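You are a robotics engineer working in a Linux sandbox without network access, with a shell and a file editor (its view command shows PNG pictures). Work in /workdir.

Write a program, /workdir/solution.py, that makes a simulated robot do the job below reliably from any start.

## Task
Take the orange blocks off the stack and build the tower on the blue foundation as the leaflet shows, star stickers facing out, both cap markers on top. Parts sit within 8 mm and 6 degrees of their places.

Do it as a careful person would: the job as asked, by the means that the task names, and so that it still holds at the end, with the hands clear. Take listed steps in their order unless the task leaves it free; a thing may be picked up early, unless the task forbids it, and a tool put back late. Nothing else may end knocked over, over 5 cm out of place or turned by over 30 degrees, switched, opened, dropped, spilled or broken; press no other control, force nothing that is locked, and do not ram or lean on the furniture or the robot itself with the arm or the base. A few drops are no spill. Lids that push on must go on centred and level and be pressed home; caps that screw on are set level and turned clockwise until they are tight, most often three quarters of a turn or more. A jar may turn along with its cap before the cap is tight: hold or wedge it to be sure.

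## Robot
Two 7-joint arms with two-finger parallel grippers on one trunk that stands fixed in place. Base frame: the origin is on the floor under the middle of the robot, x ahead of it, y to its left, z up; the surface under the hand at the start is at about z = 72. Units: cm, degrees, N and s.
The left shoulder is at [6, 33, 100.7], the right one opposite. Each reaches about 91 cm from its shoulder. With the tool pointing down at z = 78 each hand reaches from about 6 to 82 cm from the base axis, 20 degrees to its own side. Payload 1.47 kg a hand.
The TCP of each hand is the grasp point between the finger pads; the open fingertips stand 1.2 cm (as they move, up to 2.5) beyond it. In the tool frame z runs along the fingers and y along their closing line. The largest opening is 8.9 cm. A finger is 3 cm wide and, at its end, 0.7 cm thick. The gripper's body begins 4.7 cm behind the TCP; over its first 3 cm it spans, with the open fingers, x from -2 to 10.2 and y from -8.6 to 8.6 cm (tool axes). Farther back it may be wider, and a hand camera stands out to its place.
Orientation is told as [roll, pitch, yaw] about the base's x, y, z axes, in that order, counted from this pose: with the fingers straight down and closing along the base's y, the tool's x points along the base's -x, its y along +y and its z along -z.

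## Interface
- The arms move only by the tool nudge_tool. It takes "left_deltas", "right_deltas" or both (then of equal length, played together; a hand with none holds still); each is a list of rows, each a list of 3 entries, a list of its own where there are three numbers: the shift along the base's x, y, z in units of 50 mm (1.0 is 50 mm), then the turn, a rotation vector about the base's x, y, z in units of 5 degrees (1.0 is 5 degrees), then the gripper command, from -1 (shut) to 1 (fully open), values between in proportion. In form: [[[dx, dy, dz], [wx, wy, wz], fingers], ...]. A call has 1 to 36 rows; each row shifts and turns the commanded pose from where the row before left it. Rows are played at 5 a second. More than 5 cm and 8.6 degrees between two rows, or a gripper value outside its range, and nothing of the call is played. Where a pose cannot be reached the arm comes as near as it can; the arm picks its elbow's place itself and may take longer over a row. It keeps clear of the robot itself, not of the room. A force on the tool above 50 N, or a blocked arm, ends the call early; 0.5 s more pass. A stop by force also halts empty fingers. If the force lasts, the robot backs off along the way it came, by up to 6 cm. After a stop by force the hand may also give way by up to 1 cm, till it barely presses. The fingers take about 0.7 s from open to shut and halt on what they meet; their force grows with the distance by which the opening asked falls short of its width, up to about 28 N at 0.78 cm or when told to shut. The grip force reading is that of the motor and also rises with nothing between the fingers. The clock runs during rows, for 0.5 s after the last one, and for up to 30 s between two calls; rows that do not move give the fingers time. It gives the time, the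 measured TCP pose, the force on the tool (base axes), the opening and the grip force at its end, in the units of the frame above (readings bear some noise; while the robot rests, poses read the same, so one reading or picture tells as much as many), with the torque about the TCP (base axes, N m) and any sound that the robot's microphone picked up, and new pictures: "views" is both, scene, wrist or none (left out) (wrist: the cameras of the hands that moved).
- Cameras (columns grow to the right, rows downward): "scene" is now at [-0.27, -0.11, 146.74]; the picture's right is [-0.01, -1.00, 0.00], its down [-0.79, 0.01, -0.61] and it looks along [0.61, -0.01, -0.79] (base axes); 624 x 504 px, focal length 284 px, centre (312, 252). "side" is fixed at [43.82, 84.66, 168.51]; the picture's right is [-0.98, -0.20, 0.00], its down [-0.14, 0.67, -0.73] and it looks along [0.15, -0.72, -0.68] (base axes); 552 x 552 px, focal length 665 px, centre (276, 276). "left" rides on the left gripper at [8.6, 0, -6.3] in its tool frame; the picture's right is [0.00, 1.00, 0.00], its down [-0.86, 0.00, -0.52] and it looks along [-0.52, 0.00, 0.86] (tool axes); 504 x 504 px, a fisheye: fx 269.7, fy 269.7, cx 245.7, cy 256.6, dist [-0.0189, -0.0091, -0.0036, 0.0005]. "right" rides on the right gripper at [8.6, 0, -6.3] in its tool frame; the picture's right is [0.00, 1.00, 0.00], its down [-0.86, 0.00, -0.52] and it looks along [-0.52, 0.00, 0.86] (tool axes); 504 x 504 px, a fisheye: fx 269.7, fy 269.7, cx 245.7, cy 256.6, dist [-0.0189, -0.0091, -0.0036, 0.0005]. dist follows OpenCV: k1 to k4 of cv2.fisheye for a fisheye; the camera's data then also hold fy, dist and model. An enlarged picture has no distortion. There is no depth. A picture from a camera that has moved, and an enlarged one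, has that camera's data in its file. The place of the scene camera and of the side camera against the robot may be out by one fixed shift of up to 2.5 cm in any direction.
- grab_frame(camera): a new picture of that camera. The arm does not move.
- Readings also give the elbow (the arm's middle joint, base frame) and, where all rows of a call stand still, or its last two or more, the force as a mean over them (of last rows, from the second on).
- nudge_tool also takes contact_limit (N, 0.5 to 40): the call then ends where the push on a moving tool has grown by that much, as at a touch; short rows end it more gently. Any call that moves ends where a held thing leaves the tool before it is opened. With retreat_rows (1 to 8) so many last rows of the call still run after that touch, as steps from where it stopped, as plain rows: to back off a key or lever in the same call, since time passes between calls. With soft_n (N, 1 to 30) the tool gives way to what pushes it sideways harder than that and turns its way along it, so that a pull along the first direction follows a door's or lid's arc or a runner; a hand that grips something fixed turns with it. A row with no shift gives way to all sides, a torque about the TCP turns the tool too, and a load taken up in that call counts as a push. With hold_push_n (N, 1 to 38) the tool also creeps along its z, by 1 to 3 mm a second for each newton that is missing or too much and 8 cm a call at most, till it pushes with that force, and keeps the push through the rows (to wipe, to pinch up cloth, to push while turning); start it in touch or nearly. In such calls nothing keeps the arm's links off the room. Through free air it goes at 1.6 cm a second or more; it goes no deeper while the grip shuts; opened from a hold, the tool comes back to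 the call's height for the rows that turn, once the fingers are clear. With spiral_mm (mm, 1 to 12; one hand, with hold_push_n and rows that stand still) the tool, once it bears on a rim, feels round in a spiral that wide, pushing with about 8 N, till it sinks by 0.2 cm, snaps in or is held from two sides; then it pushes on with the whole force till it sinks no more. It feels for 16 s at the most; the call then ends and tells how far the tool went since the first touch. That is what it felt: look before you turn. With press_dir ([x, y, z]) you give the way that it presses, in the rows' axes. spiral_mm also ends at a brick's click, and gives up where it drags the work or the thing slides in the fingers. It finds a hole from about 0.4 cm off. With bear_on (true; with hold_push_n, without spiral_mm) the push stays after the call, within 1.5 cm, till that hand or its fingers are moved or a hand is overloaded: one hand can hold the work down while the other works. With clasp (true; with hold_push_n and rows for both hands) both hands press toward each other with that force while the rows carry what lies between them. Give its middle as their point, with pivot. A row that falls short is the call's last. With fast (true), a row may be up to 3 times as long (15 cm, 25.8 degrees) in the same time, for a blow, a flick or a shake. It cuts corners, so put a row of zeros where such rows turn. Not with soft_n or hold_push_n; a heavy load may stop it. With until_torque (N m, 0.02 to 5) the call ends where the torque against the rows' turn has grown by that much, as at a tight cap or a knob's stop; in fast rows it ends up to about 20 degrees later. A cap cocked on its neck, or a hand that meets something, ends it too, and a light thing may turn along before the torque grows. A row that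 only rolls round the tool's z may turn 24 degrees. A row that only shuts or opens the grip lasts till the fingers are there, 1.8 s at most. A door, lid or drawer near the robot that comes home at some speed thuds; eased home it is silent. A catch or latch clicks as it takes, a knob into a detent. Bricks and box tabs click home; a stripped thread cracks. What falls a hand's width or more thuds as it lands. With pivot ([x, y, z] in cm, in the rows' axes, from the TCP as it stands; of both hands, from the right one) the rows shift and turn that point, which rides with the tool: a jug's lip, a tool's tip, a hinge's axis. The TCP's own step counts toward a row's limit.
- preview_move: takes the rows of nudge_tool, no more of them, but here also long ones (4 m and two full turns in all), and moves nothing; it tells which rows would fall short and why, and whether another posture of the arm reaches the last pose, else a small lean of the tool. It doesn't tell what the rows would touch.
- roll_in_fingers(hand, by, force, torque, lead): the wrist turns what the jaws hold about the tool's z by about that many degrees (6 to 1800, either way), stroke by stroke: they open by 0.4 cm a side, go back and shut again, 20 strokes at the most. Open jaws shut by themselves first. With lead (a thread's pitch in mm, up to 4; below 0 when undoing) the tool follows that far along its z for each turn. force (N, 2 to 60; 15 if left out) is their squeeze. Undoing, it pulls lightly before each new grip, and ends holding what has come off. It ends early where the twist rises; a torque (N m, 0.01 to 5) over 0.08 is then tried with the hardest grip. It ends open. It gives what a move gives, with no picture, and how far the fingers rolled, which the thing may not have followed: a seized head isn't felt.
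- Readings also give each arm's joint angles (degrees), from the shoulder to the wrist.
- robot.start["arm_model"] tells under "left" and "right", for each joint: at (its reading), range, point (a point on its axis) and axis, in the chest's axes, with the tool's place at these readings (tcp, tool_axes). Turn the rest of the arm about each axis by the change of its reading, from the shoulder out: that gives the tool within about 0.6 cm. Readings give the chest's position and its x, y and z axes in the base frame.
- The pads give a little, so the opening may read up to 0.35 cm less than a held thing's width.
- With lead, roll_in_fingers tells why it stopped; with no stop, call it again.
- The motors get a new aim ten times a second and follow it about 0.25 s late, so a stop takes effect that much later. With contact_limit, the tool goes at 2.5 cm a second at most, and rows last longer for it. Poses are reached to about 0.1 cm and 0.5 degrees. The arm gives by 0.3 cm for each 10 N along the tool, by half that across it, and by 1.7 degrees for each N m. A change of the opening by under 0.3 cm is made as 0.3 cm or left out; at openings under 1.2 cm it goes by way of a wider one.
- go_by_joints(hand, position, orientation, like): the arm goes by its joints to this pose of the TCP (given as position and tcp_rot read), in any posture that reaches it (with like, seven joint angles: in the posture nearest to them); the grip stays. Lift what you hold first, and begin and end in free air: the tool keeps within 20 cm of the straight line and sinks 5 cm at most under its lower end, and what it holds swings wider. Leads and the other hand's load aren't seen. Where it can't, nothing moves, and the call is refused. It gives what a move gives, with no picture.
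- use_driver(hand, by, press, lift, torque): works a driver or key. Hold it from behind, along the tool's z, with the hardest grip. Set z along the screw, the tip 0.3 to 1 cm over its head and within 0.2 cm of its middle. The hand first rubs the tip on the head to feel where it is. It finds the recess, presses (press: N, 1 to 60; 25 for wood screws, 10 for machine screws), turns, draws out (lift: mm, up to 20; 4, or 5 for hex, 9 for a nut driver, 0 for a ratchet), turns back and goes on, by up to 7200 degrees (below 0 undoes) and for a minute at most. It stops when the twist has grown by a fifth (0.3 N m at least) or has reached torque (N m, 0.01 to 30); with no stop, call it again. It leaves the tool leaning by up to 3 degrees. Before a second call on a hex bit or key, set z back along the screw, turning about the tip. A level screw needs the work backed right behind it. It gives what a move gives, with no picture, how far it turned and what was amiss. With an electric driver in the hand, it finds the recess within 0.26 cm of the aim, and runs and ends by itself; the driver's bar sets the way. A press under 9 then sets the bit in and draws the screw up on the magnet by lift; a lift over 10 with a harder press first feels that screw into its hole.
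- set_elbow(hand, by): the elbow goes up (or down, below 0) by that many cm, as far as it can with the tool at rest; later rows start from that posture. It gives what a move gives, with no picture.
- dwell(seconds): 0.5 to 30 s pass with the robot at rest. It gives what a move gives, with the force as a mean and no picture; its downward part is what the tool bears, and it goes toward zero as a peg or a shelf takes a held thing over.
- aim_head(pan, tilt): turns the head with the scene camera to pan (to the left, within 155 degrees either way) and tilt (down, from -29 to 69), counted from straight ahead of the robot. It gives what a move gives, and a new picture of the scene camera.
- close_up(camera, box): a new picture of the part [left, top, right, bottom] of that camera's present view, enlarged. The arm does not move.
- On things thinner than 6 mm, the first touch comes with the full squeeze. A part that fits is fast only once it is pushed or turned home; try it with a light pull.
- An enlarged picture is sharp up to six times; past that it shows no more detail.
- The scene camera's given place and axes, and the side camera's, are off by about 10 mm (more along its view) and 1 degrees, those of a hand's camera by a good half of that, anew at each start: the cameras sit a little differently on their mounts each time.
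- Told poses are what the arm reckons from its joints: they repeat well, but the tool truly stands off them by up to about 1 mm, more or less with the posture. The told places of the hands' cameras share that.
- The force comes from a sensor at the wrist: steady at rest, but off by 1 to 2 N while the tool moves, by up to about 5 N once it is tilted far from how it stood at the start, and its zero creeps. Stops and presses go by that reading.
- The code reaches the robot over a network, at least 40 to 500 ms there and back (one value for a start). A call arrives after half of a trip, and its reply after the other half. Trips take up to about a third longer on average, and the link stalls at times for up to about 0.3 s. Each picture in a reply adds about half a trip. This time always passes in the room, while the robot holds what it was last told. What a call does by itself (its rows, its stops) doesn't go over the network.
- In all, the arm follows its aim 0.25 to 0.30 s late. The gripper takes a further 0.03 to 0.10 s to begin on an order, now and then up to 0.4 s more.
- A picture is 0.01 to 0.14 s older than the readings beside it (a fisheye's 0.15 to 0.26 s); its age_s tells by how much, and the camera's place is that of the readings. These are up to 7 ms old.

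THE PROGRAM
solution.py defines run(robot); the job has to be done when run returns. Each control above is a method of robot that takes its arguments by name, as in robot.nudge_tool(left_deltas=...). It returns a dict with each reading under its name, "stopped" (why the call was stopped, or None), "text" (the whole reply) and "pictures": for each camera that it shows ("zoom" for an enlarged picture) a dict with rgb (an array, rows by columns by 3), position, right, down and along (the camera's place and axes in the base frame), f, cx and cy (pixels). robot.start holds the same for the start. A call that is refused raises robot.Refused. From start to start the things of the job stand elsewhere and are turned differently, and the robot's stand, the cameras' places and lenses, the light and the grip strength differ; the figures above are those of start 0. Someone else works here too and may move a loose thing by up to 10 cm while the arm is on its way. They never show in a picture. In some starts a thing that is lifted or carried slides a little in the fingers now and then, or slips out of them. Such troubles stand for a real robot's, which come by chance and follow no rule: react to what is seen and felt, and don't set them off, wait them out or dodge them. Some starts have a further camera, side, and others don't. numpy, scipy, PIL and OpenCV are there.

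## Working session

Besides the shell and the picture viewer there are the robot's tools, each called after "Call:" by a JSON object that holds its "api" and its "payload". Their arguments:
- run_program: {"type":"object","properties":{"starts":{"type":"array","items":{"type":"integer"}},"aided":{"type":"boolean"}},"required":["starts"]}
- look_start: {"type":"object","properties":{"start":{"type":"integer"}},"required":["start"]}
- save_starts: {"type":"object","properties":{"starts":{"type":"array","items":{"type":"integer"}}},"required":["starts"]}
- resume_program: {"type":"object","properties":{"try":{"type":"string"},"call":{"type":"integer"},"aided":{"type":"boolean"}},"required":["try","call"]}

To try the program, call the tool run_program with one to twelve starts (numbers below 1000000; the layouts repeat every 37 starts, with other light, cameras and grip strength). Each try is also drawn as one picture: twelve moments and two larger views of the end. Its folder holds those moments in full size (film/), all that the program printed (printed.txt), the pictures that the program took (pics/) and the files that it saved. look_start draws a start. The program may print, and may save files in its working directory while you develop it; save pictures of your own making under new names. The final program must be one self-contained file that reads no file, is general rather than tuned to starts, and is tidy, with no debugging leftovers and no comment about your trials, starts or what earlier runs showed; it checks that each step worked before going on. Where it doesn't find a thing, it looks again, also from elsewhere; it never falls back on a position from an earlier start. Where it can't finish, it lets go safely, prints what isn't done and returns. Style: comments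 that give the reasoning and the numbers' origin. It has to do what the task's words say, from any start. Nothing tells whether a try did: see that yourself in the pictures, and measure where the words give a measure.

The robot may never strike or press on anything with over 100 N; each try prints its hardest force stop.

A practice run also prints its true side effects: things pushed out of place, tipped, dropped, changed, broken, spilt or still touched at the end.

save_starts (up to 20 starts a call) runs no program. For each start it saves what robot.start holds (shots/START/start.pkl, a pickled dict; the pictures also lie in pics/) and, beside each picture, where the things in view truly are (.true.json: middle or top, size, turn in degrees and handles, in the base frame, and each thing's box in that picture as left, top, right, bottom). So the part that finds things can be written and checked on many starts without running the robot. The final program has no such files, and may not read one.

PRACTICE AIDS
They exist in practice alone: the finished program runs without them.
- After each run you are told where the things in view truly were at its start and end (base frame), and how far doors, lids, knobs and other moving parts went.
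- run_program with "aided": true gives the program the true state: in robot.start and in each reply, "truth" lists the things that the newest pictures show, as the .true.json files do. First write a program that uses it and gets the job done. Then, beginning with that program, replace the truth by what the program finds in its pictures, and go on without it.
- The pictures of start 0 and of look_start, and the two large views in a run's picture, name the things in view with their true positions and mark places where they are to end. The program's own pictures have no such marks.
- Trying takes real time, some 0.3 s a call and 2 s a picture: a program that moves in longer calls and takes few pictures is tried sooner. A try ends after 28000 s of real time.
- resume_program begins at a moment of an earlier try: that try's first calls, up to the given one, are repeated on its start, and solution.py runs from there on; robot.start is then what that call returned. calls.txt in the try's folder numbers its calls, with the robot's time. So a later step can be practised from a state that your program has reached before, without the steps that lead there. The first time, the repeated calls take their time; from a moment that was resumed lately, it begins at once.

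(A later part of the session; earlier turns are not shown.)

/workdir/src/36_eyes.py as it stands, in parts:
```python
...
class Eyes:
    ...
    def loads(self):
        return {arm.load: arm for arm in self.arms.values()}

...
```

Call:
{"api": "run_program", "payload": {"starts": [459,460,461,462,463,464,465,466,467,468,469,470], "aided": true}}

```text
start 459: the program ran to its end; ended at 1588 s after 723 calls; force stops 0; side effects: none; picture: runs/029_start459/film.png
truly, at the start (base frame, cm): foundation plate middle [68.3, -7.0, 74.8], turned -38.0 degrees; practice block middle [50.8, 39.3, 91.5], turned -100.0 degrees; practice block middle [71.1, 35.8, 91.5], turned -100.0 degrees; practice block middle [52.6, 49.5, 91.5], turned -100.0 degrees; practice block middle [72.9, 46.0, 91.5], turned -100.0 degrees; practice block middle [50.8, 39.3, 81.3], turned -100.0 degrees; practice block middle [71.1, 35.8, 81.3], turned -100.0 degrees; practice block middle [52.6, 49.5, 81.3], turned -100.0 degrees; practice block middle [72.9, 46.0, 81.3], turned -100.0 degrees; starred practice block middle [49.0, 29.2, 81.3], turned -100.0 degrees; starred practice block middle [69.4, 25.6, 81.3], turned -100.0 degrees; cap marker middle [39.6, -42.0, 76.7], turned 82.0 degrees; cap marker middle [64.2, -37.7, 76.7], turned -53.0 degrees
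truly, at the end (base frame, cm): foundation plate middle [68.3, -7.0, 74.8], turned -38.0 degrees; practice block middle [80.4, -16.6, 81.3], turned 141.0 degrees; practice block middle [72.2, -10.4, 81.3], turned -38.0 degrees; practice block middle [64.1, -3.8, 81.3], turned -39.0 degrees; practice block middle [56.1, 2.5, 81.3], turned -39.0 degrees; practice block middle [79.5, -9.3, 91.5], turned -128.0 degrees; practice block middle [63.3, 3.6, 91.5], turned -128.0 degrees; practice block middle [73.2, -17.3, 91.5], turned -128.0 degrees; practice block middle [57.0, -4.5, 91.5], turned -128.0 degrees; starred practice block middle [71.4, -2.8, 101.7], turned 52.0 degrees; starred practice block middle [65.0, -10.9, 101.7], turned -129.0 degrees; cap marker middle [67.2, 0.3, 110.2], turned 142.0 degrees; cap marker middle [69.0, -14.3, 110.2], turned -38.0 degrees
Looking again, as a block slipped out of the right hand.
Looking again, as a block slipped out of the left hand.
The tower stands as the leaflet shows.
done t 1587 real 3156 looks 266
verdict [0.06, 0.15, 0.28, 0.13, 0.21, 0.1, 0.22, 0.12, 0.17, 0.21, 0.25, 0.22] [True, True]

start 460: the program ran to its end; ended at 1082 s after 491 calls; force stops 0; side effects: none; picture: runs/029_start460/film.png
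truly, at the start (base frame, cm): foundation plate middle [64.8, -25.8, 74.8], turned 1.0 degrees; practice block middle [43.8, 21.9, 91.5], turned -110.0 degrees; practice block middle [63.2, 14.9, 91.5], turned -110.0 degrees; practice block middle [47.3, 31.6, 91.5], turned -110.0 degrees; practice block middle [66.7, 24.6, 91.5], turned -110.0 degrees; practice block middle [43.8, 21.9, 81.3], turned -110.0 degrees; practice block middle [63.2, 14.9, 81.3], turned -110.0 degrees; practice block middle [47.3, 31.6, 81.3], turned -110.0 degrees; practice block middle [66.7, 24.6, 81.3], turned -110.0 degrees; starred practice block middle [40.3, 12.2, 81.3], turned -110.0 degrees; starred practice block middle [59.7, 5.2, 81.3], turned -110.0 degrees; cap marker middle [29.6, -33.6, 76.7], turned 160.0 degrees; cap marker middle [57.0, -59.3, 76.7], turned 158.0 degrees; stack plate middle [53.5, 18.4, 74.8], turned -110.0 degrees
truly, at the end (base frame, cm): foundation plate middle [64.8, -25.8, 74.8], turned 1.0 degrees; practice block middle [80.2, -25.6, 81.3], turned 1.0 degrees; practice block middle [69.9, -25.6, 81.3], turned -179.0 degrees; practice block middle [49.2, -26.1, 81.3], turned -179.0 degrees; practice block middle [59.5, -25.9, 81.3], turned -179.0 degrees; practice block middle [74.9, -30.6, 91.5], turned -89.0 degrees; practice block middle [54.4, -31.1, 91.5], turned -89.0 degrees; practice block middle [74.7, -20.4, 91.5], turned -89.0 degrees; practice block middle [54.3, -20.7, 91.5], turned 91.0 degrees; starred practice block middle [64.4, -20.6, 101.7], turned 91.0 degrees; starred practice block middle [64.6, -30.8, 101.7], turned -89.0 degrees; cap marker middle [69.7, -30.7, 110.2], turned 91.0 degrees; cap marker middle [59.3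, -20.6, 110.2], turned -179.0 degrees
The tower stands as the leaflet shows.
done t 1082 real 2202 looks 184
verdict [0.1, 0.13, 0.16, 0.16, 0.34, 0.2, 0.32, 0.18, 0.33, 0.32, 0.39, 0.31] [True, True]

start 461: the program ran to its end; ended at 1514 s after 600 calls; force stops 0; side effects: tower block2 on the floor; picture: runs/029_start461/film.png
truly, at the start (base frame, cm): foundation plate middle [56.3, -5.5, 74.8], turned 19.0 degrees; practice block middle [55.0, 40.8, 91.5], turned -98.0 degrees; practice block middle [75.4, 37.8, 91.5], turned -98.0 degrees; practice block middle [56.5, 51.0, 91.5], turned -98.0 degrees; practice block middle [76.9, 48.1, 91.5], turned -98.0 degrees; practice block middle [55.0, 40.8, 81.3], turned -98.0 degrees; practice block middle [75.4, 37.8, 81.3], turned -98.0 degrees; practice block middle [56.5, 51.0, 81.3], turned -98.0 degrees; practice block middle [76.9, 48.1, 81.3], turned -98.0 degrees; starred practice block middle [53.5, 30.5, 81.3], turned -98.0 degrees; starred practice block middle [74.0, 27.6, 81.3], turned -98.0 degrees; cap marker middle [46.4, -45.1, 76.7], turned 137.0 degrees; cap marker middle [63.9, -43.1, 76.7], turned -109.0 degrees
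truly, at the end (base frame, cm): foundation plate middle [56.3, -5.5, 74.8], turned 19.0 degrees; practice block middle [41.6, -10.6, 81.3], turned 19.0 degrees; practice block middle [51.4, -7.1, 81.3], turned -161.0 degrees; practice block middle [-101.5, 33.8, 6.3], turned -74.0 degrees; practice block middle [61.1, -3.7, 81.3], turned -161.0 degrees; practice block middle [67.7, -7.1, 91.5], turned 109.0 degrees; practice block middle [70.9, -0.4, 81.3], turned -161.0 degrees; practice block middle [48.2, -14.0, 91.5], turned 109.0 degrees; practice block middle [64.2, 2.8, 91.5], turned -71.0 degrees; starred practice block middle [53.5, 30.3, 81.3], turned -98.0 degrees; starred practice block middle [74.0, 27.6, 81.3], turned -98.0 degrees; cap marker middle [46.4, -45.1, 76.7], turned 137.0 degrees; cap marker middle [63.9, -43.1, 76.7], turned -109.0 degrees
Looking again, as the grip on a block failed.
Looking again, as the grip on a block failed.
Not done: step 4, block 2; step 5, back starred block; step 5, front starred block; step 6, back cap; step 6, front cap.
done t 1513 real 2962 looks 228
verdict [0.09, 0.15, 0.1, 0.13, 0.1, 0.28, 0.19, 10.55, 45.74, 37.1, 48.1, 54.51] [False, False]

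start 462: the program ran to its end; ended at 2070 s after 887 calls; force stops 0; side effects: tower cap1 was dropped, not set down; tower star1 was dropped, not set down; tower block6 was dropped, not set down; picture: runs/029_start462/film.png
truly, at the start (base frame, cm): foundation plate middle [73.0, -10.3, 74.8], turned 90.0 degrees; practice block middle [49.5, 32.3, 91.5], turned -86.0 degrees; practice block middle [70.1, 33.9, 91.5], turned -86.0 degrees; practice block middle [48.7, 42.6, 91.5], turned -86.0 degrees; practice block middle [69.3, 44.2, 91.5], turned -86.0 degrees; practice block middle [49.5, 32.3, 81.3], turned -86.0 degrees; practice block middle [70.1, 33.9, 81.3], turned -86.0 degrees; practice block middle [48.7, 42.6, 81.3], turned -86.0 degrees; practice block middle [69.3, 44.2, 81.3], turned -86.0 degrees; starred practice block middle [50.3, 22.0, 81.3], turned -86.0 degrees; starred practice block middle [70.9, 23.6, 81.3], turned -86.0 degrees; cap marker middle [36.7, -49.8, 76.7], turned 71.0 degrees; cap marker middle [57.2, -44.7, 76.7], turned -64.0 degrees
truly, at the end (base frame, cm): foundation plate middle [73.0, -10.3, 74.8], turned 90.0 degrees; practice block middle [73.1, -25.7, 81.3], turned -90.0 degrees; practice block middle [73.0, -15.6, 81.3], turned -90.0 degrees; practice block middle [73.1, 5.0, 81.3], turned -90.0 degrees; practice block middle [73.0, -5.2, 81.3], turned -90.0 degrees; practice block middle [77.9, -20.6, 91.5], turned 180.0 degrees; practice block middle [68.0, 0.1, 91.5], turned 180.0 degrees; practice block middle [67.8, -20.6, 91.5], turned 180.0 degrees; practice block middle [78.4, -0.2, 91.5], turned 180.0 degrees; starred practice block middle [78.2, -10.4, 101.7],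 turned 0.0 degrees; starred practice block middle [67.8, -10.3, 101.7], turned 180.0 degrees; cap marker middle [67.9, -15.4, 110.2], turned 179.0 degrees; cap marker middle [78.1, -5.1, 110.2], turned 179.0 degrees
The tower stands as the leaflet shows.
done t 2070 real 4025 looks 332
verdict [0.19, 0.07, 0.16, 0.12, 0.32, 0.25, 0.19, 0.07, 0.12, 0.07, 0.12, 0.12] [True, True]

start 463: the program ran to its end; ended at 2344 s after 920 calls; force stops 0; side effects: none; picture: runs/029_start463/film.png
truly, at the start (base frame, cm): foundation plate middle [50.5, -22.7, 74.8], turned 1.0 degrees; practice block middle [47.2, 18.4, 91.5], turned -81.0 degrees; practice block middle [67.6, 21.7, 91.5], turned -81.0 degrees; practice block middle [45.6, 28.6, 91.5], turned -81.0 degrees; practice block middle [66.0, 31.9, 91.5], turned -81.0 degrees; practice block middle [47.2, 18.4, 81.3], turned -81.0 degrees; practice block middle [67.6, 21.7, 81.3], turned -81.0 degrees; practice block middle [45.6, 28.6, 81.3], turned -81.0 degrees; practice block middle [66.0, 31.9, 81.3], turned -81.0 degrees; starred practice block middle [48.9, 8.3, 81.3], turned -81.0 degrees; starred practice block middle [69.2, 11.5, 81.3], turned -81.0 degrees; cap marker middle [46.5, -48.3, 76.7], turned 140.0 degrees; cap marker middle [58.9, -61.3, 76.7], turned 102.0 degrees
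truly, at the end (base frame, cm): foundation plate middle [50.5, -22.7, 74.8], turned 1.0 degrees; practice block middle [65.9, -22.3, 81.3], turned -179.0 degrees; practice block middle [55.6, -22.4, 81.3], turned -179.0 degrees; practice block middle [45.1, -22.6, 81.3], turned -179.0 degrees; practice block middle [34.8, -23.0, 81.3], turned -179.0 degrees; practice block middle [60.7, -27.5, 91.5], turned -89.0 degrees; practice block middle [60.7, -17.2, 91.5], turned -89.0 degrees; practice block middle [40.2, -27.9, 91.5], turned -89.0 degrees; practice block middle [40.1, -17.7, 91.5], turned -89.0 degrees; starred practice block middle [50.6, -27.7, 101.7], turned -89.0 degrees; starred practice block middle [50.2, -17.5, 101.7], turned 91.0 degrees; cap marker middle [75.2, -5.1, 76.7], turned -45.0 degrees; cap marker middle [55.6, -27.7, 110.2], turned -179.0 degrees
Looking again, as the place for the block is now out of reach.
Looking again, as the grip on a cap failed.
Not done: step 6, front cap.
done t 2343 real 4391 looks 346
verdict [0.15, 0.22, 0.32, 0.26, 0.26, 0.17, 0.18, 0.06, 0.16, 0.22, 0.18, 14.43] [True, True]

start 464: the program ran to its end; ended at 1129 s after 517 calls; force stops 0; side effects: none; picture: runs/029_start464/film.png
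truly, at the start (base frame, cm): foundation plate middle [67.9, -15.0, 74.8], turned 92.0 degrees; practice block middle [49.9, 35.9, 91.5], turned -95.0 degrees; practice block middle [70.4, 34.0, 91.5], turned -95.0 degrees; practice block middle [50.9, 46.2, 91.5], turned -95.0 degrees; practice block middle [71.4, 44.2, 91.5], turned -95.0 degrees; practice block middle [49.9, 35.9, 81.3], turned -95.0 degrees; practice block middle [70.4, 34.0, 81.3], turned -95.0 degrees; practice block middle [50.9, 46.2, 81.3], turned -95.0 degrees; practice block middle [71.4, 44.2, 81.3], turned -95.0 degrees; starred practice block middle [48.9, 25.7, 81.3], turned -95.0 degrees; starred practice block middle [69.5, 23.7, 81.3], turned -95.0 degrees; cap marker middle [42.5, -45.5, 76.7], turned 103.0 degrees; cap marker middle [40.4, -23.4, 76.7], turned 148.0 degrees
truly, at the end (base frame, cm): foundation plate middle [67.9, -15.0, 74.8], turned 92.0 degrees; practice block middle [68.2, -30.6, 81.3], turned -88.0 degrees; practice block middle [68.0, -20.4, 81.3], turned -88.0 degrees; practice block middle [67.5, -9.9, 81.3], turned 92.0 degrees; practice block middle [67.1, 0.3, 81.3], turned -88.0 degrees; practice block middle [73.4, -25.0, 91.5], turned -178.0 degrees; practice block middle [62.8, -25.5, 91.5], turned -178.0 degrees; practice block middle [62.1, -4.7, 91.5], turned -178.0 degrees; practice block middle [72.6, -4.5, 91.5], turned -179.0 degrees; starred practice block middle [72.9, -14.9, 101.7], turned 2.0 degrees; starred practice block middle [62.6, -15.1, 101.7], turned -178.0 degrees; cap marker middle [62.6, -20.3, 110.2], turned 92.0 degrees; cap marker middle [72.7, -9.7, 110.2], turned -178.0 degrees
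Looking again, as the right arm fell short by 7.4 cm and 0 degrees.
The tower stands as the leaflet shows.
done t 1128 real 2215 looks 194
verdict [0.3, 0.23, 0.27, 0.29, 0.1, 0.12, 0.35, 0.32, 0.17, 0.18, 0.2, 0.35] [True, True]

start 465: the program ran to its end; ended at 1920 s after 780 calls; force stops 0; side effects: tower block7 was dropped, not set down; tower block5 was dropped, not set down; tower block1 was dropped, not set down; picture: runs/029_start465/film.png
truly, at the start (base frame, cm): foundation plate middle [54.6, -1.5, 74.8], turned -44.0 degrees; practice block middle [50.8, 42.6, 91.5], turned -82.0 degrees; practice block middle [71.2, 45.5, 91.5], turned -82.0 degrees; practice block middle [49.3, 52.8, 91.5], turned -82.0 degrees; practice block middle [69.8, 55.7, 91.5], turned -82.0 degrees; practice block middle [50.8, 42.6, 81.3], turned -82.0 degrees; practice block middle [71.2, 45.5, 81.3], turned -82.0 degrees; practice block middle [49.3, 52.8, 81.3], turned -82.0 degrees; practice block middle [69.8, 55.7, 81.3], turned -82.0 degrees; starred practice block middle [52.3, 32.3, 81.3], turned -82.0 degrees; starred practice block middle [72.7, 35.3, 81.3], turned -82.0 degrees; cap marker middle [46.3, -32.5, 76.7], turned -56.0 degrees; cap marker middle [62.1, -32.6, 76.7], turned -33.0 degrees
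truly, at the end (base frame, cm): foundation plate middle [54.6, -1.5, 74.8], turned -44.0 degrees; practice block middle [65.7, -12.5, 81.3], turned 136.0 degrees; practice block middle [58.4, -5.1, 81.3], turned 135.0 degrees; practice block middle [50.9, 1.9, 81.3], turned 136.0 degrees; practice block middle [43.7, 9.2, 81.3], turned 136.0 degrees; practice block middle [65.5, -4.9, 91.5], turned -134.0 degrees; practice block middle [43.8, 2.2, 91.5], turned -134.0 degrees; practice block middle [50.9, 9.4, 91.5], turned -134.0 degrees; practice block middle [58.5, -12.4, 91.5], turned 46.0 degrees; starred practice block middle [58.3, 2.4, 101.7], turned 46.0 degrees; starred practice block middle [60.6, 38.5, 81.8], turned 98.0 degrees; cap marker middle [46.3, -32.5, 76.7], turned -56.0 degrees; cap marker middle [62.1, -32.6, 76.7], turned -33.0 degrees
Looking again, as the place for the block is now out of reach.
Not done: step 5, front starred block; step 6, back cap; step 6, front cap.
done t 1918 real 3539 looks 294
verdict [0.22, 0.18, 0.11, 0.27, 0.15, 0.11, 0.32, 0.09, 0.24, 10.53, 51.58, 41.84] [True, True]

start 466: the program ran to its end; ended at 991 s after 451 calls; force stops 0; side effects: none; picture: runs/029_start466/film.png
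truly, at the start (base frame, cm): foundation plate middle [47.6, -12.6, 74.8], turned -114.0 degrees; practice block middle [42.6, 36.7, 91.5], turned -102.0 degrees; practice block middle [62.7, 32.4, 91.5], turned -102.0 degrees; practice block middle [44.7, 46.8, 91.5], turned -102.0 degrees; practice block middle [64.9, 42.5, 91.5], turned -102.0 degrees; practice block middle [42.6, 36.7, 81.3], turned -102.0 degrees; practice block middle [62.7, 32.4, 81.3], turned -102.0 degrees; practice block middle [44.7, 46.8, 81.3], turned -102.0 degrees; practice block middle [64.9, 42.5, 81.3], turned -102.0 degrees; starred practice block middle [40.4, 26.6, 81.3], turned -102.0 degrees; starred practice block middle [60.6, 22.3, 81.3], turned -102.0 degrees; cap marker middle [41.2, -51.9, 76.7], turned 120.0 degrees; cap marker middle [59.4, -57.0, 76.7], turned 63.0 degrees; stack plate middle [52.7, 34.5, 74.8], turned -102.0 degrees
truly, at the end (base frame, cm): foundation plate middle [47.6, -12.6, 74.8], turned -114.0 degrees; practice block middle [49.6, -8.1, 81.3], turned -114.0 degrees; practice block middle [53.8, 1.5, 81.3], turned -114.0 degrees; practice block middle [41.1, -26.8, 81.3], turned -114.0 degrees; practice block middle [45.3, -17.3, 81.3], turned -114.0 degrees; practice block middle [48.0, -24.1, 91.5], turned 156.0 degrees; practice block middle [56.4, -5.2, 91.5], turned 156.0 degrees; practice block middle [38.6, -19.8, 91.5], turned 156.0 degrees; practice block middle [46.8, -1.1, 91.5], turned 156.0 degrees; starred practice block middle [52.0, -14.7, 101.7], turned -24.0 degrees; starred practice block middle [42.7, -10.3, 101.7], turned 156.0 degrees; cap marker middle [40.7, -15.2, 110.2], turned 156.0 degrees; cap marker middle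 [54.2, -10.0, 110.2], turned 156.0 degrees
The tower stands as the leaflet shows.
done t 991 real 1947 looks 168
verdict [0.1, 0.23, 0.21, 0.24, 0.14, 0.13, 0.29, 0.16, 0.31, 0.29, 0.22, 0.14] [True, True]

start 467: the program ran to its end; ended at 1397 s after 591 calls; force stops 0; side effects: none; picture: runs/029_start467/film.png
truly, at the start (base frame, cm): foundation plate middle [61.1, -8.0, 74.8], turned 15.0 degrees; practice block middle [47.3, 31.8, 91.5], turned -99.0 degrees; practice block middle [67.7, 28.6, 91.5], turned -99.0 degrees; practice block middle [48.9, 42.0, 91.5], turned -99.0 degrees; practice block middle [69.3, 38.8, 91.5], turned -99.0 degrees; practice block middle [47.3, 31.8, 81.3], turned -99.0 degrees; practice block middle [67.7, 28.6, 81.3], turned -99.0 degrees; practice block middle [48.9, 42.0, 81.3], turned -99.0 degrees; practice block middle [69.3, 38.8, 81.3], turned -99.0 degrees; starred practice block middle [45.7, 21.6, 81.3], turned -99.0 degrees; starred practice block middle [66.1, 18.4, 81.3], turned -99.0 degrees; cap marker middle [49.9, -36.8, 76.7], turned -61.0 degrees; cap marker middle [68.3, -33.1, 76.7], turned 165.0 degrees
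truly, at the end (base frame, cm): foundation plate middle [61.1, -8.0, 74.8], turned 15.0 degrees; practice block middle [56.1, -9.5, 81.3], turned -166.0 degrees; practice block middle [76.1, -4.0, 81.3], turned -165.0 degrees; practice block middle [46.1, -12.1, 81.3], turned -165.0 degrees; practice block middle [66.2, -6.6, 81.3], turned -165.0 degrees; practice block middle [69.6, -0.3, 91.5], turned -75.0 degrees; practice block middle [72.3, -10.4, 91.5], turned -75.0 degrees; practice block middle [52.3, -15.7, 91.5], turned -75.0 degrees; practice block middle [49.6, -5.7, 91.5], turned -75.0 degrees; starred practice block middle [62.4, -13.0, 101.7], turned -75.0 degrees; starred practice block middle [59.7, -3.2, 101.7], turned 105.0 degrees; cap marker middle [54.7, -4.3, 110.2], turned -165.0 degrees; cap marker middle [67.4, -11.7, 110.2], turned -75.0 degrees
The tower stands as the leaflet shows.
done t 1396 real 2629 looks 220
verdict [0.09, 0.15, 0.18, 0.14, 0.13, 0.2, 0.14, 0.22, 0.07, 0.19, 0.12, 0.15] [True, True]

start 468: the program ran to its end; ended at 1428 s after 615 calls; force stops 0; side effects: tower block5 on the floor; tower star0 was dropped, not set down; tower star1 was dropped, not set down; tower block5 was dropped, not set down; picture: runs/029_start468/film.png
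truly, at the start (base frame, cm): foundation plate middle [59.8, -20.4, 74.8], turned 72.0 degrees; practice block middle [46.6, 26.3, 91.5], turned -87.0 degrees; practice block middle [67.2, 27.3, 91.5], turned -87.0 degrees; practice block middle [46.1, 36.6, 91.5], turned -87.0 degrees; practice block middle [66.7, 37.6, 91.5], turned -87.0 degrees; practice block middle [46.6, 26.3, 81.3], turned -87.0 degrees; practice block middle [67.2, 27.3, 81.3], turned -87.0 degrees; practice block middle [46.1, 36.6, 81.3], turned -87.0 degrees; practice block middle [66.7, 37.6, 81.3], turned -87.0 degrees; starred practice block middle [47.1, 16.0, 81.3], turned -87.0 degrees; starred practice block middle [67.7, 17.0, 81.3], turned -87.0 degrees; cap marker middle [50.8, -59.7, 76.7], turned 5.0 degrees; cap marker middle [71.1, -54.3, 76.7], turned -108.0 degrees; stack plate middle [56.9, 26.8, 74.8], turned -87.0 degrees
truly, at the end (base frame, cm): foundation plate middle [59.8, -20.4, 74.8], turned 72.0 degrees; practice block middle [55.0, -35.3, 81.3], turned 72.0 degrees; practice block middle [58.0, -25.5, 81.3], turned -108.0 degrees; practice block middle [64.5, -5.9, 81.3], turned -108.0 degrees; practice block middle [61.3, -15.6, 81.3], turned -108.0 degrees; practice block middle [61.3, -32.0, 91.5], turned 162.0 degrees; practice block middle [58.8, 17.9, 5.0], turned 35.0 degrees; practice block middle [51.6, -28.7, 91.5], turned 161.0 degrees; practice block middle [67.9, -12.5, 91.5], turned 163.0 degrees; starred practice block middle [64.5, -22.1, 101.7], turned -18.0 degrees; starred practice block middle [54.7, -18.7, 101.7], turned 161.0 degrees; cap marker middle [53.2, -23.7, 110.2], turned 72.0 degrees; cap marker middle [66.1, -17.1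, 110.2], turned -108.0 degrees
Looking again, as the grip on a cap failed.
The tower stands as the leaflet shows.
done t 1426 real 2725 looks 228
verdict [0.21, 0.14, 0.29, 0.21, 0.31, 0.31, 10.42, 0.16, 0.23, 0.23, 0.21, 0.15] [True, True]

start 469: the program ran to its end; ended at 1409 s after 626 calls; force stops 0; side effects: none; picture: runs/029_start469/film.png
truly, at the start (base frame, cm): foundation plate middle [73.7, -7.5, 74.8], turned 176.0 degrees; practice block middle [53.4, 26.3, 91.5], turned -84.0 degrees; practice block middle [73.9, 28.5, 91.5], turned -84.0 degrees; practice block middle [52.3, 36.6, 91.5], turned -84.0 degrees; practice block middle [72.8, 38.7, 91.5], turned -84.0 degrees; practice block middle [53.4, 26.3, 81.3], turned -84.0 degrees; practice block middle [73.9, 28.5, 81.3], turned -84.0 degrees; practice block middle [52.3, 36.6, 81.3], turned -84.0 degrees; practice block middle [72.8, 38.7, 81.3], turned -84.0 degrees; starred practice block middle [54.5, 16.0, 81.3], turned -84.0 degrees; starred practice block middle [75.0, 18.2, 81.3], turned -84.0 degrees; cap marker middle [63.0, -63.1, 76.7], turned -4.0 degrees; cap marker middle [59.3, -29.9, 76.7], turned -178.0 degrees
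truly, at the end (base frame, cm): foundation plate middle [73.7, -7.5, 74.8], turned 176.0 degrees; practice block middle [89.0, -8.3, 81.3], turned 177.0 degrees; practice block middle [58.2, -6.4, 81.3], turned 177.0 degrees; practice block middle [68.5, -7.1, 81.3], turned 177.0 degrees; practice block middle [78.9, -7.7, 81.3], turned 177.0 degrees; practice block middle [84.0, -2.8, 91.5], turned -93.0 degrees; practice block middle [63.7, -1.5, 91.5], turned -93.0 degrees; practice block middle [83.4, -13.0, 91.5], turned -93.0 degrees; practice block middle [62.9, -11.9, 91.5], turned 87.0 degrees; starred practice block middle [73.2, -12.5, 101.7], turned -93.0 degrees; starred practice block middle [73.9, -2.0, 101.7], turned 87.0 degrees; cap marker middle [78.3, -12.8, 110.2], turned -4.0 degrees; cap marker middle [68.5, -2.0, 110.2], turned 177.0 degrees
Looking again, as the grip on a block failed.
The tower stands as the leaflet shows.
done t 1408 real 2716 looks 230
verdict [0.1, 0.09, 0.18, 0.3, 0.17, 0.44, 0.17, 0.42, 0.4, 0.2, 0.43, 0.28] [True, True]

start 470: the program ran to its end; ended at 1730 s after 710 calls; force stops 0; side effects: tower star0 was dropped, not set down; tower cap0 was dropped, not set down; tower block2 was dropped, not set down; picture: runs/029_start470/film.png
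truly, at the start (base frame, cm): foundation plate middle [60.4, -5.9, 74.8], turned 176.0 degrees; practice block middle [44.1, 36.0, 91.5], turned -84.0 degrees; practice block middle [64.6, 38.1, 91.5], turned -84.0 degrees; practice block middle [43.0, 46.3, 91.5], turned -84.0 degrees; practice block middle [63.6, 48.4, 91.5], turned -84.0 degrees; practice block middle [44.1, 36.0, 81.3], turned -84.0 degrees; practice block middle [64.6, 38.1, 81.3], turned -84.0 degrees; practice block middle [43.0, 46.3, 81.3], turned -84.0 degrees; practice block middle [63.6, 48.4, 81.3], turned -84.0 degrees; starred practice block middle [45.1, 25.8, 81.3], turned -84.0 degrees; starred practice block middle [65.7, 27.9, 81.3], turned -84.0 degrees; cap marker middle [56.8, -29.3, 76.7], turned 4.0 degrees; cap marker middle [53.2, -48.6, 76.7], turned -149.0 degrees
truly, at the end (base frame, cm): foundation plate middle [60.4, -5.9, 74.8], turned 176.0 degrees; practice block middle [65.5, -6.3, 81.3], turned 176.0 degrees; practice block middle [75.7, -7.1, 81.3], turned 175.0 degrees; practice block middle [55.1, -5.6, 81.3], turned 176.0 degrees; practice block middle [44.9, -4.9, 81.3], turned 176.0 degrees; practice block middle [70.8, -1.4, 91.5], turned -94.0 degrees; practice block middle [50.6, 0.0, 91.5], turned -94.0 degrees; practice block middle [49.7, -10.2, 91.5], turned -94.0 degrees; practice block middle [70.3, -12.0, 91.5], turned -94.0 degrees; starred practice block middle [59.8, -11.3, 101.7], turned -94.0 degrees; starred practice block middle [60.7, -0.9, 101.7], turned 86.0 degrees; cap marker middle [64.9, -11.5, 110.2], turned 86.0 degrees; cap marker middle [55.5, -0.4, 110.2], turned -94.0 degrees
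Looking again, as a block slipped out of the left hand.
Looking again, as the cap does not show where it should.
The tower stands as the leaflet shows.
done t 1729 real 3311 looks 266
verdict [0.13, 0.18, 0.07, 0.17, 0.13, 0.25, 0.14, 0.25, 0.16, 0.36, 0.16, 0.31] [True, True]
```

```bash
cd /workdir; grep -c . /tmp/m/out2.txt; grep DIFF /tmp/m/out2.txt; for s in 468 461; do echo == $s; cut -c1-190 runs/029_start$s/out.txt | grep -v -E "confirm .* ok|grip ok|touch .* above|foundation \[" | tail -42; done
```

```text
37
== 468
t=435 call 190 next: right block [46.4 26.5 75. ] lean 12 w 5.3 tip 0 -> step 3, block 2 2.2s
t=482 call 207 next: left block [66.9 27.2 75. ] lean 30 w 5.3 tip 0 -> step 3, block 1 0.4s
SABOTAGE block at [67.1 27.3 88.9] after 10
Looking again, as sabotage.
   [92] review, missing [] 19.4s
t=554 call 243 next: left block [66.6 38.  75. ] lean 30 w 5.3 tip 0 -> step 3, block 1 0.5s
   [108] review, missing [] 10.6s
t=653 call 283 next: left block [46. 37. 75.] lean 30 w 5.3 tip 0 -> step 4, block 2 0.9s
t=707 call 301 next: left block [67.1 27.2 75. ] lean 0 w 5.3 tip 0 -> step 4, block 1 0.3s
   [130] review, missing [] 8.4s
t=789 call 342 next: right block* [47.2 16.  75. ] lean 0 w 5.3 tip 0 -> step 5, back starred block 0.8s
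SABOTAGE block at [47.2 12.9 88.3] after 14
Looking again, as sabotage.
   [142] review, missing [] 21.0s
       block [47.3  8.2 75.3] err -0.14 0.22 0.04 yaw -3.0 tilt 27/28 on None astray [27. -0. 25.]
t=860 call 376 next: right block* [47.3  8.2 75.3] lean 0 w 5.3 tip 0 -> step 5, back starred block 0.4s
t=915 call 392 next: left block* [67.7 17.  75. ] lean 30 w 5.3 tip 0 -> step 5, front starred block 0.3s
SABOTAGE block at [66.5 11.  90.8] after 20
Looking again, as sabotage.
   [160] review, missing [] 20.9s
       block [57.7 -9.4 85.2] err -10.23 3.09 0.05 yaw -1.6 tilt 0/0 BIG on foundation  
       block [65.3 10.6 75.3] err -0.13 0.19 0.07 yaw 2.6 tilt 31/31 on None astray [31.  2. -8.]
t=988 call 428 next: left block* [65.3 10.6 75.3] lean 60 w 5.3 tip 0.0 -> ('rest', array([46.9, 16.1, 75. ]), 0) 1.8s
t=1044 call 445 next: right block* [46.8 16.  75. ] lean 0 w 5.3 tip 0 -> step 5, front starred block 0.3s
   [182] review, missing [] 10.5s
       block [57.8 -9.1 85.2] err -10.10 3.40 0.05 yaw -1.2 tilt 0/0 BIG on foundation  
t=1128 call 488 next: right cap [ 70.8 -54.1  72. ] lean 20 w 0.8 tip 0 -> step 6, back cap 0.8s
Looking again, as the grip on a cap failed.
   [194] review, missing [] 17.5s
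       block [57.8 -9.1 85.2] err -10.11 3.40 0.05 yaw -1.2 tilt 0/0 BIG on foundation  
t=1201 call 520 next: right cap [ 50.6 -59.5  72. ] lean 0 w 0.8 tip 0 -> step 6, front cap 0.6s
t=1253 call 536 next: right cap [ 73.1 -46.7  72. ] lean 20 w 0.8 tip 0 -> step 6, back cap 0.1s
SABOTAGE cap at [ 73.3 -46.9  82.5] after 7
Looking again, as sabotage.
   [212] review, missing [] 17.8s
       block [57.8 -9.1 85.2] err -10.09 3.40 0.05 yaw -1.2 tilt 0/0 BIG on foundation  
t=1320 call 571 next: right cap [ 66.2 -52.7  72. ] lean 20 w 0.8 tip 0 -> step 6, back cap 0.1s
   [228] review, missing [] 7.6s
       block [57.8 -9.1 85.2] err -10.09 3.40 0.05 yaw -1.2 tilt 0/0 BIG on foundation  
The tower stands as the leaflet shows.
done t 1426 real 2725 looks 228
verdict [0.21, 0.14, 0.29, 0.21, 0.31, 0.31, 10.42, 0.16, 0.23, 0.23, 0.21, 0.15] [True, True]
== 461
t=664 call 277 next: left block [54.9 40.5 75. ] lean 20 w 5.3 tip 0 -> step 3, block 1 9.9s
SABOTAGE block at [55.1 39.5 90.8] after 13
Looking again, as sabotage.
   [118] review, missing [] 19.1s
       block [ 41.1 129.2  89.8] err -16.70 75.30 14.09 yaw -71.6 tilt 28/0 BIG on None astray [ 10. -30.  95.]
       block [53.3 36.7 83.6] err -0.02 0.06 -0.05 yaw -0.1 tilt 51/51 on None astray [  5.  74. 156.]
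t=736 call 311 next: left block [53.3 36.7 83.6] lean 0 w 5.3 tip 0.0 -> ('rest', array([38.9, 17. , 72. ]), 0) 11.3s
   [134] review, missing [] 19.7s
       block [ 41.1 129.2  89.9] err -16.70 75.36 14.24 yaw -71.9 tilt 28/0 BIG on None astray [  9. -30.  95.]
t=839 call 350 next: right block [39.  17.2 72. ] lean 0 w 5.3 tip 0 -> step 3, block 1 8.7s
t=897 call 366 next: left block [56.5 51.3 75. ] lean 0 w 5.3 tip 0 -> step 3, block 2 6.1s
   [156] review, missing [] 9.6s
       block [ 41.  129.4  90.1] err -36.94 78.74 14.53 yaw -73.0 tilt 26/0 BIG on None astray [  9. -28.  94.]
t=987 call 409 next: left block [76.7 48.2 75. ] lean 0 w 5.3 tip 0 -> step 4, block 1 7.7s
SABOTAGE block at [75.9 45.7 80.5] after 5
Looking again, as sabotage.
   [168] review, missing [] 20.0s
       block [ 41.1 129.3  90. ] err -34.03 84.98 12.98 yaw -72.0 tilt 28/62 BIG on None astray [ 10. -30.  95.]
       block [74.6 47.2 79.7] err -0.13 0.09 0.25 yaw -0.2 tilt 61/62 on None astray [60. -4. -8.]
t=1066 call 443 next: left block [74.6 47.2 79.7] lean 45 w 5.3 tip 0.0 -> ('rest', array([38.9, 17. , 72. ]), 0) 8.3s
t=1103 call 448 next: left block [73.9 40.2 77.3] lean 0 w 5.3 tip 0 -> step 4, block 1 7.6s
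Looking again, as the grip on a block failed.
   [182] review, missing [] 24.4s
       block [ 41.1 129.4  90.1] err -34.03 85.16 13.16 yaw -73.0 tilt 27/62 BIG on None astray [ 10. -29.  94.]
       block [74.7 47.2 79.7] err -0.07 0.08 0.08 yaw 0.1 tilt 62/62 on None astray [62. -4. -8.]
t=1174 call 480 next: left block [74.7 47.2 79.7] lean 45 w 5.3 tip 0.0 -> ('rest', array([38.9, 17. , 72. ]), 0) 8.1s
t=1213 call 485 next: left block [73.9 39.9 77.3] lean 20 w 5.3 tip 0 -> step 4, block 1 7.2s
Looking again, as the grip on a block failed.
   [196] review, missing [] 19.2s
       block [ 41.1 129.3  90.1] err -34.60 85.14 13.22 yaw -72.6 tilt 27/60 BIG on None astray [  9. -29.  95.]
       block [75.1 47.1 79.5] err -0.19 0.11 0.24 yaw -0.2 tilt 59/60 on None astray [ -6. -85. 151.]
t=1280 call 517 next: left block [75.1 47.1 79.5] lean 45 w 5.3 tip 0.0 -> ('rest', array([38.9, 17. , 72. ]), 0) 7.8s
   [212] review, missing [] 23.0s
       block [ 41.  129.4  90.2] err -13.55 96.48 14.57 yaw -73.7 tilt 26/0 BIG on None astray [ 10. -28.  94.]
t=1379 call 556 next: right block [38.9 16.9 72. ] lean 0 w 5.3 tip 0 -> step 4, block 1 10.5s
next: nothing 8.4s
   [228] review, missing [] 12.8s
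       block [ 41.2 129.3  89.9] err -13.43 96.19 14.19 yaw -71.6 tilt 28/0 BIG on None astray [ 10. -30.  95.]
next: nothing 8.8s
Not done: step 4, block 2; step 5, back starred block; step 5, front starred block; step 6, back cap; step 6, front cap.
done t 1513 real 2962 looks 228
verdict [0.09, 0.15, 0.1, 0.13, 0.1, 0.28, 0.19, 10.55, 45.74, 37.1, 48.1, 54.51] [False, False]
```

```bash
cd /workdir && sed -n '/t=482/,/t=653/p' runs/029_start468/out.txt | cut -c1-170; echo; sed -n '/t=707/,/t=789/p' runs/029_start468/out.txt | cut -c1-170; echo ==461; grep -n -B3 -A8 SABOTAGE runs/029_start461/out.txt | cut -c1-170 | head -70
```

```text
t=482 call 207 next: left block [66.9 27.2 75. ] lean 30 w 5.3 tip 0 -> step 3, block 1 0.4s
   [82] confirm block ok err 0.08 -0.05 0.05 yaw -0.4 tilt 0/0 0.93/50 grp 0.77 1.2s
SABOTAGE block at [67.1 27.3 88.9] after 10
Looking again, as sabotage.
   [92] review, missing [] 19.4s
       foundation [ 59.5 -20.2  72. ] err -0.29 0.22 -0.05 yaw -0.2 tilt 0/0 on None  
t=554 call 243 next: left block [66.6 38.  75. ] lean 30 w 5.3 tip 0 -> step 3, block 1 0.5s
   [94] confirm block ok err 0.05 0.09 0.05 yaw -0.2 tilt 0/0 0.96/66 grp 0.79 1.1s
   [96] confirm foundation ok err -0.25 0.21 -0.05 yaw -0.4 tilt 0/0 0.47/102 grp 0.54 1.0s
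   [96] grip ok err -0.06 0.08 0.09 yaw 0.2 tilt 0/0 0.92/88 grp 0.92 gap 5.28 0.4s
      touch 1.98 above goal; stopped in row 17 (left hand): the force on the tool changed
   [98] confirm block ok err -0.16 0.14 0.05 yaw -0.5 tilt 0/0 0.74/74 grp 0.66 1.3s
   [108] review, missing [] 10.6s
       foundation [ 59.5 -20.2  72. ] err -0.29 0.22 -0.05 yaw -0.2 tilt 0/0 on None  
t=653 call 283 next: left block [46. 37. 75.] lean 30 w 5.3 tip 0 -> step 4, block 2 0.9s

t=707 call 301 next: left block [67.1 27.2 75. ] lean 0 w 5.3 tip 0 -> step 4, block 1 0.3s
   [116] confirm block ok err 0.19 0.16 0.05 yaw -0.0 tilt 0/0 0.98/101 grp 0.93 1.1s
   [118] confirm foundation ok err -0.27 0.25 -0.05 yaw -0.1 tilt 0/0 0.41/63 grp 0.61 1.2s
   [118] grip ok err -0.01 -0.04 0.08 yaw 0.0 tilt 0/1 0.86/51 grp 0.86 gap 5.11 0.4s
      touch 1.98 above goal; stopped in row 18 (left hand): the force on the tool changed
   [120] confirm block ok err -0.17 0.06 0.05 yaw -0.5 tilt 0/0 0.85/44 grp 0.68 1.3s
   [130] review, missing [] 8.4s
       foundation [ 59.5 -20.2  72. ] err -0.29 0.22 -0.05 yaw -0.2 tilt 0/0 on None  
t=789 call 342 next: right block* [47.2 16.  75. ] lean 0 w 5.3 tip 0 -> step 5, back starred block 0.8s
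==461
2-       foundation [56.3 -5.5 72. ] err -0.03 0.04 -0.05 yaw 0.2 tilt 0/0 on None  
3-t=38 call 22 next: left block [54.9 40.7 85.2] lean 0 w 5.3 tip 0 -> step 2, block 4 2.4s
4-   [12] confirm block ok err -0.09 -0.13 0.05 yaw 0.4 tilt 0/0 0.82/59 grp 0.81 1.3s
5:SABOTAGE block at [50.5 29.8 90.8] after 14
6-Looking again, as sabotage.
7-   [22] review, missing [] 19.0s
8-       foundation [56.3 -5.5 72. ] err -0.03 0.04 -0.05 yaw 0.2 tilt 0/0 on None  
9-       block [46.  19.1 77.1] err 0.11 0.04 0.15 yaw -5.8 tilt 90/90 on None astray [ -15.  119. -119.]
10-t=118 call 56 next: right block [46.  19.1 77.1] lean -45 w 5.3 tip 0.0 -> ('rest', array([34.9, 13. , 72. ]), 0) 2.2s
11-   [24] confirm block ok err 0.24 0.06 0.10 yaw -6.2 tilt 90/90 0.82/156 grp 0.82 1.2s
12-   [26] grip ok err 0.00 0.10 0.10 yaw 0.5 tilt 3/3 0.90/80 grp 0.90 gap 5.28 3.2s
13-      touch 2.17 above goal; stopped in row 26 (right hand): the force on the tool change
--
22-   [44] confirm block ok err 0.08 -0.03 0.05 yaw -0.0 tilt 0/0 0.64/148 grp 0.77 1.0s
23-t=259 call 111 next: left block [56.4 51.  85.2] lean 0 w 5.3 tip 0 -> step 2, block 3 0.5s
24-   [46] confirm block ok err -0.06 -0.10 0.05 yaw 0.5 tilt 0/0 0.84/80 grp 0.80 1.4s
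25:SABOTAGE block at [54.9 50.4 97.6] after 9
26-Looking again, as sabotage.
27-   [56] review, missing ['block'] 30.4s
28-       foundation [56.3 -5.5 72. ] err -0.03 0.04 -0.05 yaw 0.2 tilt 0/0 on None  
29-   [66] review, missing [] 26.9s
30-       foundation [56.3 -5.5 72. ] err -0.03 0.04 -0.05 yaw 0.2 tilt 0/0 on None  
31-       block [ 41.2 129.2  89.6] err -16.56 75.33 13.83 yaw -70.8 tilt 29/0 BIG on None astray [ 10. -31.  95.]
32-t=383 call 169 next: left block [75.3 37.9 85.2] lean 0 w 5.3 tip 0 -> step 2, block 3 11.3s
33-   [68] confirm block ok err 0.09 -0.09 0.05 yaw 0.2 tilt 0/0 0.90/68 grp 0.80 0.9s
--
37-   [72] confirm block ok err -0.05 -0.13 0.05 yaw 0.1 tilt 0/0 0.88/93 grp 0.74 0.9s
38-t=446 call 186 next: left block [76.7 48.1 85.2] lean 30 w 5.3 tip 0 -> step 2, block 2 10.8s
39-   [74] confirm block ok err -0.04 -0.15 0.05 yaw 0.0 tilt 0/0 0.89/90 grp 0.78 1.1s
40:SABOTAGE block at [76.1 45.3 90.8] after 5
41-Looking again, as sabotage.
42-   [84] review, missing [] 22.3s
43-       foundation [56.3 -5.5 72. ] err -0.03 0.04 -0.05 yaw 0.2 tilt 0/0 on None  
44-       block [ 41.2 129.2  89.6] err -16.58 75.39 13.89 yaw -70.9 tilt 29/0 BIG on None astray [ 10. -31.  95.]
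45-       block [76.5 45.9 86.8] err -0.15 0.04 0.01 yaw -0.1 tilt 18/18 on None astray [18. -1. -7.]
46-t=515 call 220 next: left block [76.5 45.9 86.8] lean 0 w 5.3 tip 0 -> step 2, block 2 11.5s
47-   [86] confirm block ok err -0.02 -0.11 0.05 yaw -0.3 tilt 19/18 0.78/91 grp 0.78 1.1s
48-   [88] confirm foundation ok err -0.08 -0.01 -0.05 yaw -0.2 tilt 0/0 0.61/108 grp 0.67 1.0s
--
60-       block [ 41.1 129.2  89.8] err -16.65 75.47 14.07 yaw -71.6 tilt 28/0 BIG on None astray [ 10. -30.  95.]
61-t=664 call 277 next: left block [54.9 40.5 75. ] lean 20 w 5.3 tip 0 -> step 3, block 1 9.9s
62-   [108] confirm block ok err -0.07 -0.33 0.05 yaw 0.1 tilt 0/0 0.67/54 grp 0.74 0.7s
63:SABOTAGE block at [55.1 39.5 90.8] after 13
64-Looking again, as sabotage.
65-   [118] review, missing [] 19.1s
66-       foundation [56.3 -5.5 72. ] err -0.03 0.04 -0.05 yaw 0.2 tilt 0/0 on None  
67-       block [ 41.1 129.2  89.8] err -16.70 75.30 14.09 yaw -71.6 tilt 28/0 BIG on None astray [ 10. -30.  95.]
68-       block [53.3 36.7 83.6] err -0.02 0.06 -0.05 yaw -0.1 tilt 51/51 on None astray [  5.  74. 156.]
69-t=736 call 311 next: left block [53.3 36.7 83.6] lean 0 w 5.3 tip 0.0 -> ('rest', array([38.9, 17. , 72. ]), 0) 11.3s
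70-   [120] confirm block ok err 0.06 0.01 -0.03 yaw -0.1 tilt 51/51 0.75/86 grp 0.75 0.9s
71-   [122] grip ok err -0.00 -0.20 0.17 yaw -0.2 tilt 0/0 0.88/97 grp 0.88 gap 5.28 2.5s
--
91-       block [ 41.  129.4  90.1] err -36.94 78.74 14.53 yaw -73.0 tilt 26/0 BIG on None astray [  9. -28.  94.]
92-t=987 call 409 next: left block [76.7 48.2 75. ] lean 0 w 5.3 tip 0 -> step 4, block 1 7.7s
93-   [158] confirm block ok err -0.10 -0.07 0.05 yaw -0.1 tilt 0/0 0.92/131 grp 0.81 1.3s
94:SABOTAGE block at [75.9 45.7 80.5] after 5
95-Looking again, as sabotage.
96-   [168] review, missing [] 20.0s
97-       foundation [56.3 -5.5 72. ] err -0.03 0.04 -0.05 yaw 0.2 tilt 0/0 on None  
98-       block [ 41.1 129.3  90. ] err -34.03 84.98 12.98 yaw -72.0 tilt 28/62 BIG on None astray [ 10. -30.  95.]
99-       block [74.6 47.2 79.7] err -0.13 0.09 0.25 yaw -0.2 tilt 61/62 on None astray [60. -4. -8.]
100-t=1066 call 443 next: left block [74.6 47.2 79.7] lean 45 w 5.3 tip 0.0 -> ('rest', array([38.9, 17. , 72. ]), 0) 8.3s
101-   [170] confirm block ok err -0.05 -0.18 -0.06 yaw -0.5 tilt 63/62 0.70/95 grp 0.70 1.2s
102-t=1103 call 448 next: left block [73.9 40.2 77.3] lean 0 w 5.3 tip 0 -> step 4, block 1 7.6s
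```

```bash
cd /workdir && python3 - <<'EOF'
import json,numpy as np
L=[json.loads(l) for l in open('runs/029_start468/log.jsonl')]
last=None
for r in L:
    q=r['reply']
    B=sorted((round(t[1][0]),round(t[1][1]),round(t[1][2]),t[3]) for t in q['truth'] if t[0]=='practice block')
    if r['call']=='grab_frame' and 205<r['n']<430 and B!=last: print(r['n'],B); last=B
EOF
```

```text
206 [(46, 37, 81, 0), (55, -35, 81, 0), (58, -25, 81, 0), (61, -32, 92, 0), (61, -16, 81, 0), (64, -6, 81, 0), (67, 27, 81, 0), (67, 38, 81, 0)]
254 [(46, 37, 81, 0), (55, -35, 81, 0), (58, -25, 81, 0), (61, -32, 92, 0), (61, -16, 81, 0), (64, -6, 81, 0), (67, 27, 81, 0), (68, -11, 96, 0)]
255 [(46, 37, 81, 0), (55, -35, 81, 0), (58, -25, 81, 0), (61, -32, 92, 0), (61, -16, 81, 0), (64, -6, 81, 0), (67, 27, 81, 0), (68, -11, 96, 1)]
259 [(46, 37, 81, 0), (55, -35, 81, 0), (58, -25, 81, 0), (61, -32, 92, 0), (61, -16, 81, 0), (64, -6, 81, 0), (67, 27, 81, 0), (68, -12, 92, 0)]
295 [(50, -28, 96, 0), (55, -35, 81, 0), (58, -25, 81, 0), (61, -32, 92, 0), (61, -16, 81, 0), (64, -6, 81, 0), (67, 27, 81, 0), (68, -12, 92, 0)]
300 [(52, -28, 92, 0), (55, -35, 81, 0), (58, -25, 81, 0), (61, -32, 92, 0), (61, -16, 81, 0), (64, -6, 81, 0), (67, 27, 81, 0), (68, -12, 92, 0)]
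313 [(52, -28, 92, 0), (55, -35, 81, 0), (57, -7, 95, 1), (58, -25, 81, 0), (61, -32, 92, 0), (61, -16, 81, 0), (64, -6, 81, 0), (68, -12, 92, 0)]
318 [(52, -28, 92, 0), (55, -35, 81, 0), (58, -25, 81, 0), (58, -9, 92, 0), (61, -32, 92, 0), (61, -16, 81, 0), (64, -6, 81, 0), (68, -12, 92, 0)]
386 [(51, -29, 92, 0), (55, -35, 81, 0), (58, -26, 81, 0), (59, 18, 5, 90), (61, -32, 92, 0), (62, -15, 81, 0), (65, -6, 81, 0), (68, -12, 92, 0)]
408 [(51, -29, 92, 0), (55, -35, 81, 0), (58, -26, 81, 0), (59, 18, 5, 90), (61, -32, 92, 0), (61, -16, 81, 0), (64, -6, 81, 0), (68, -12, 92, 0)]
```

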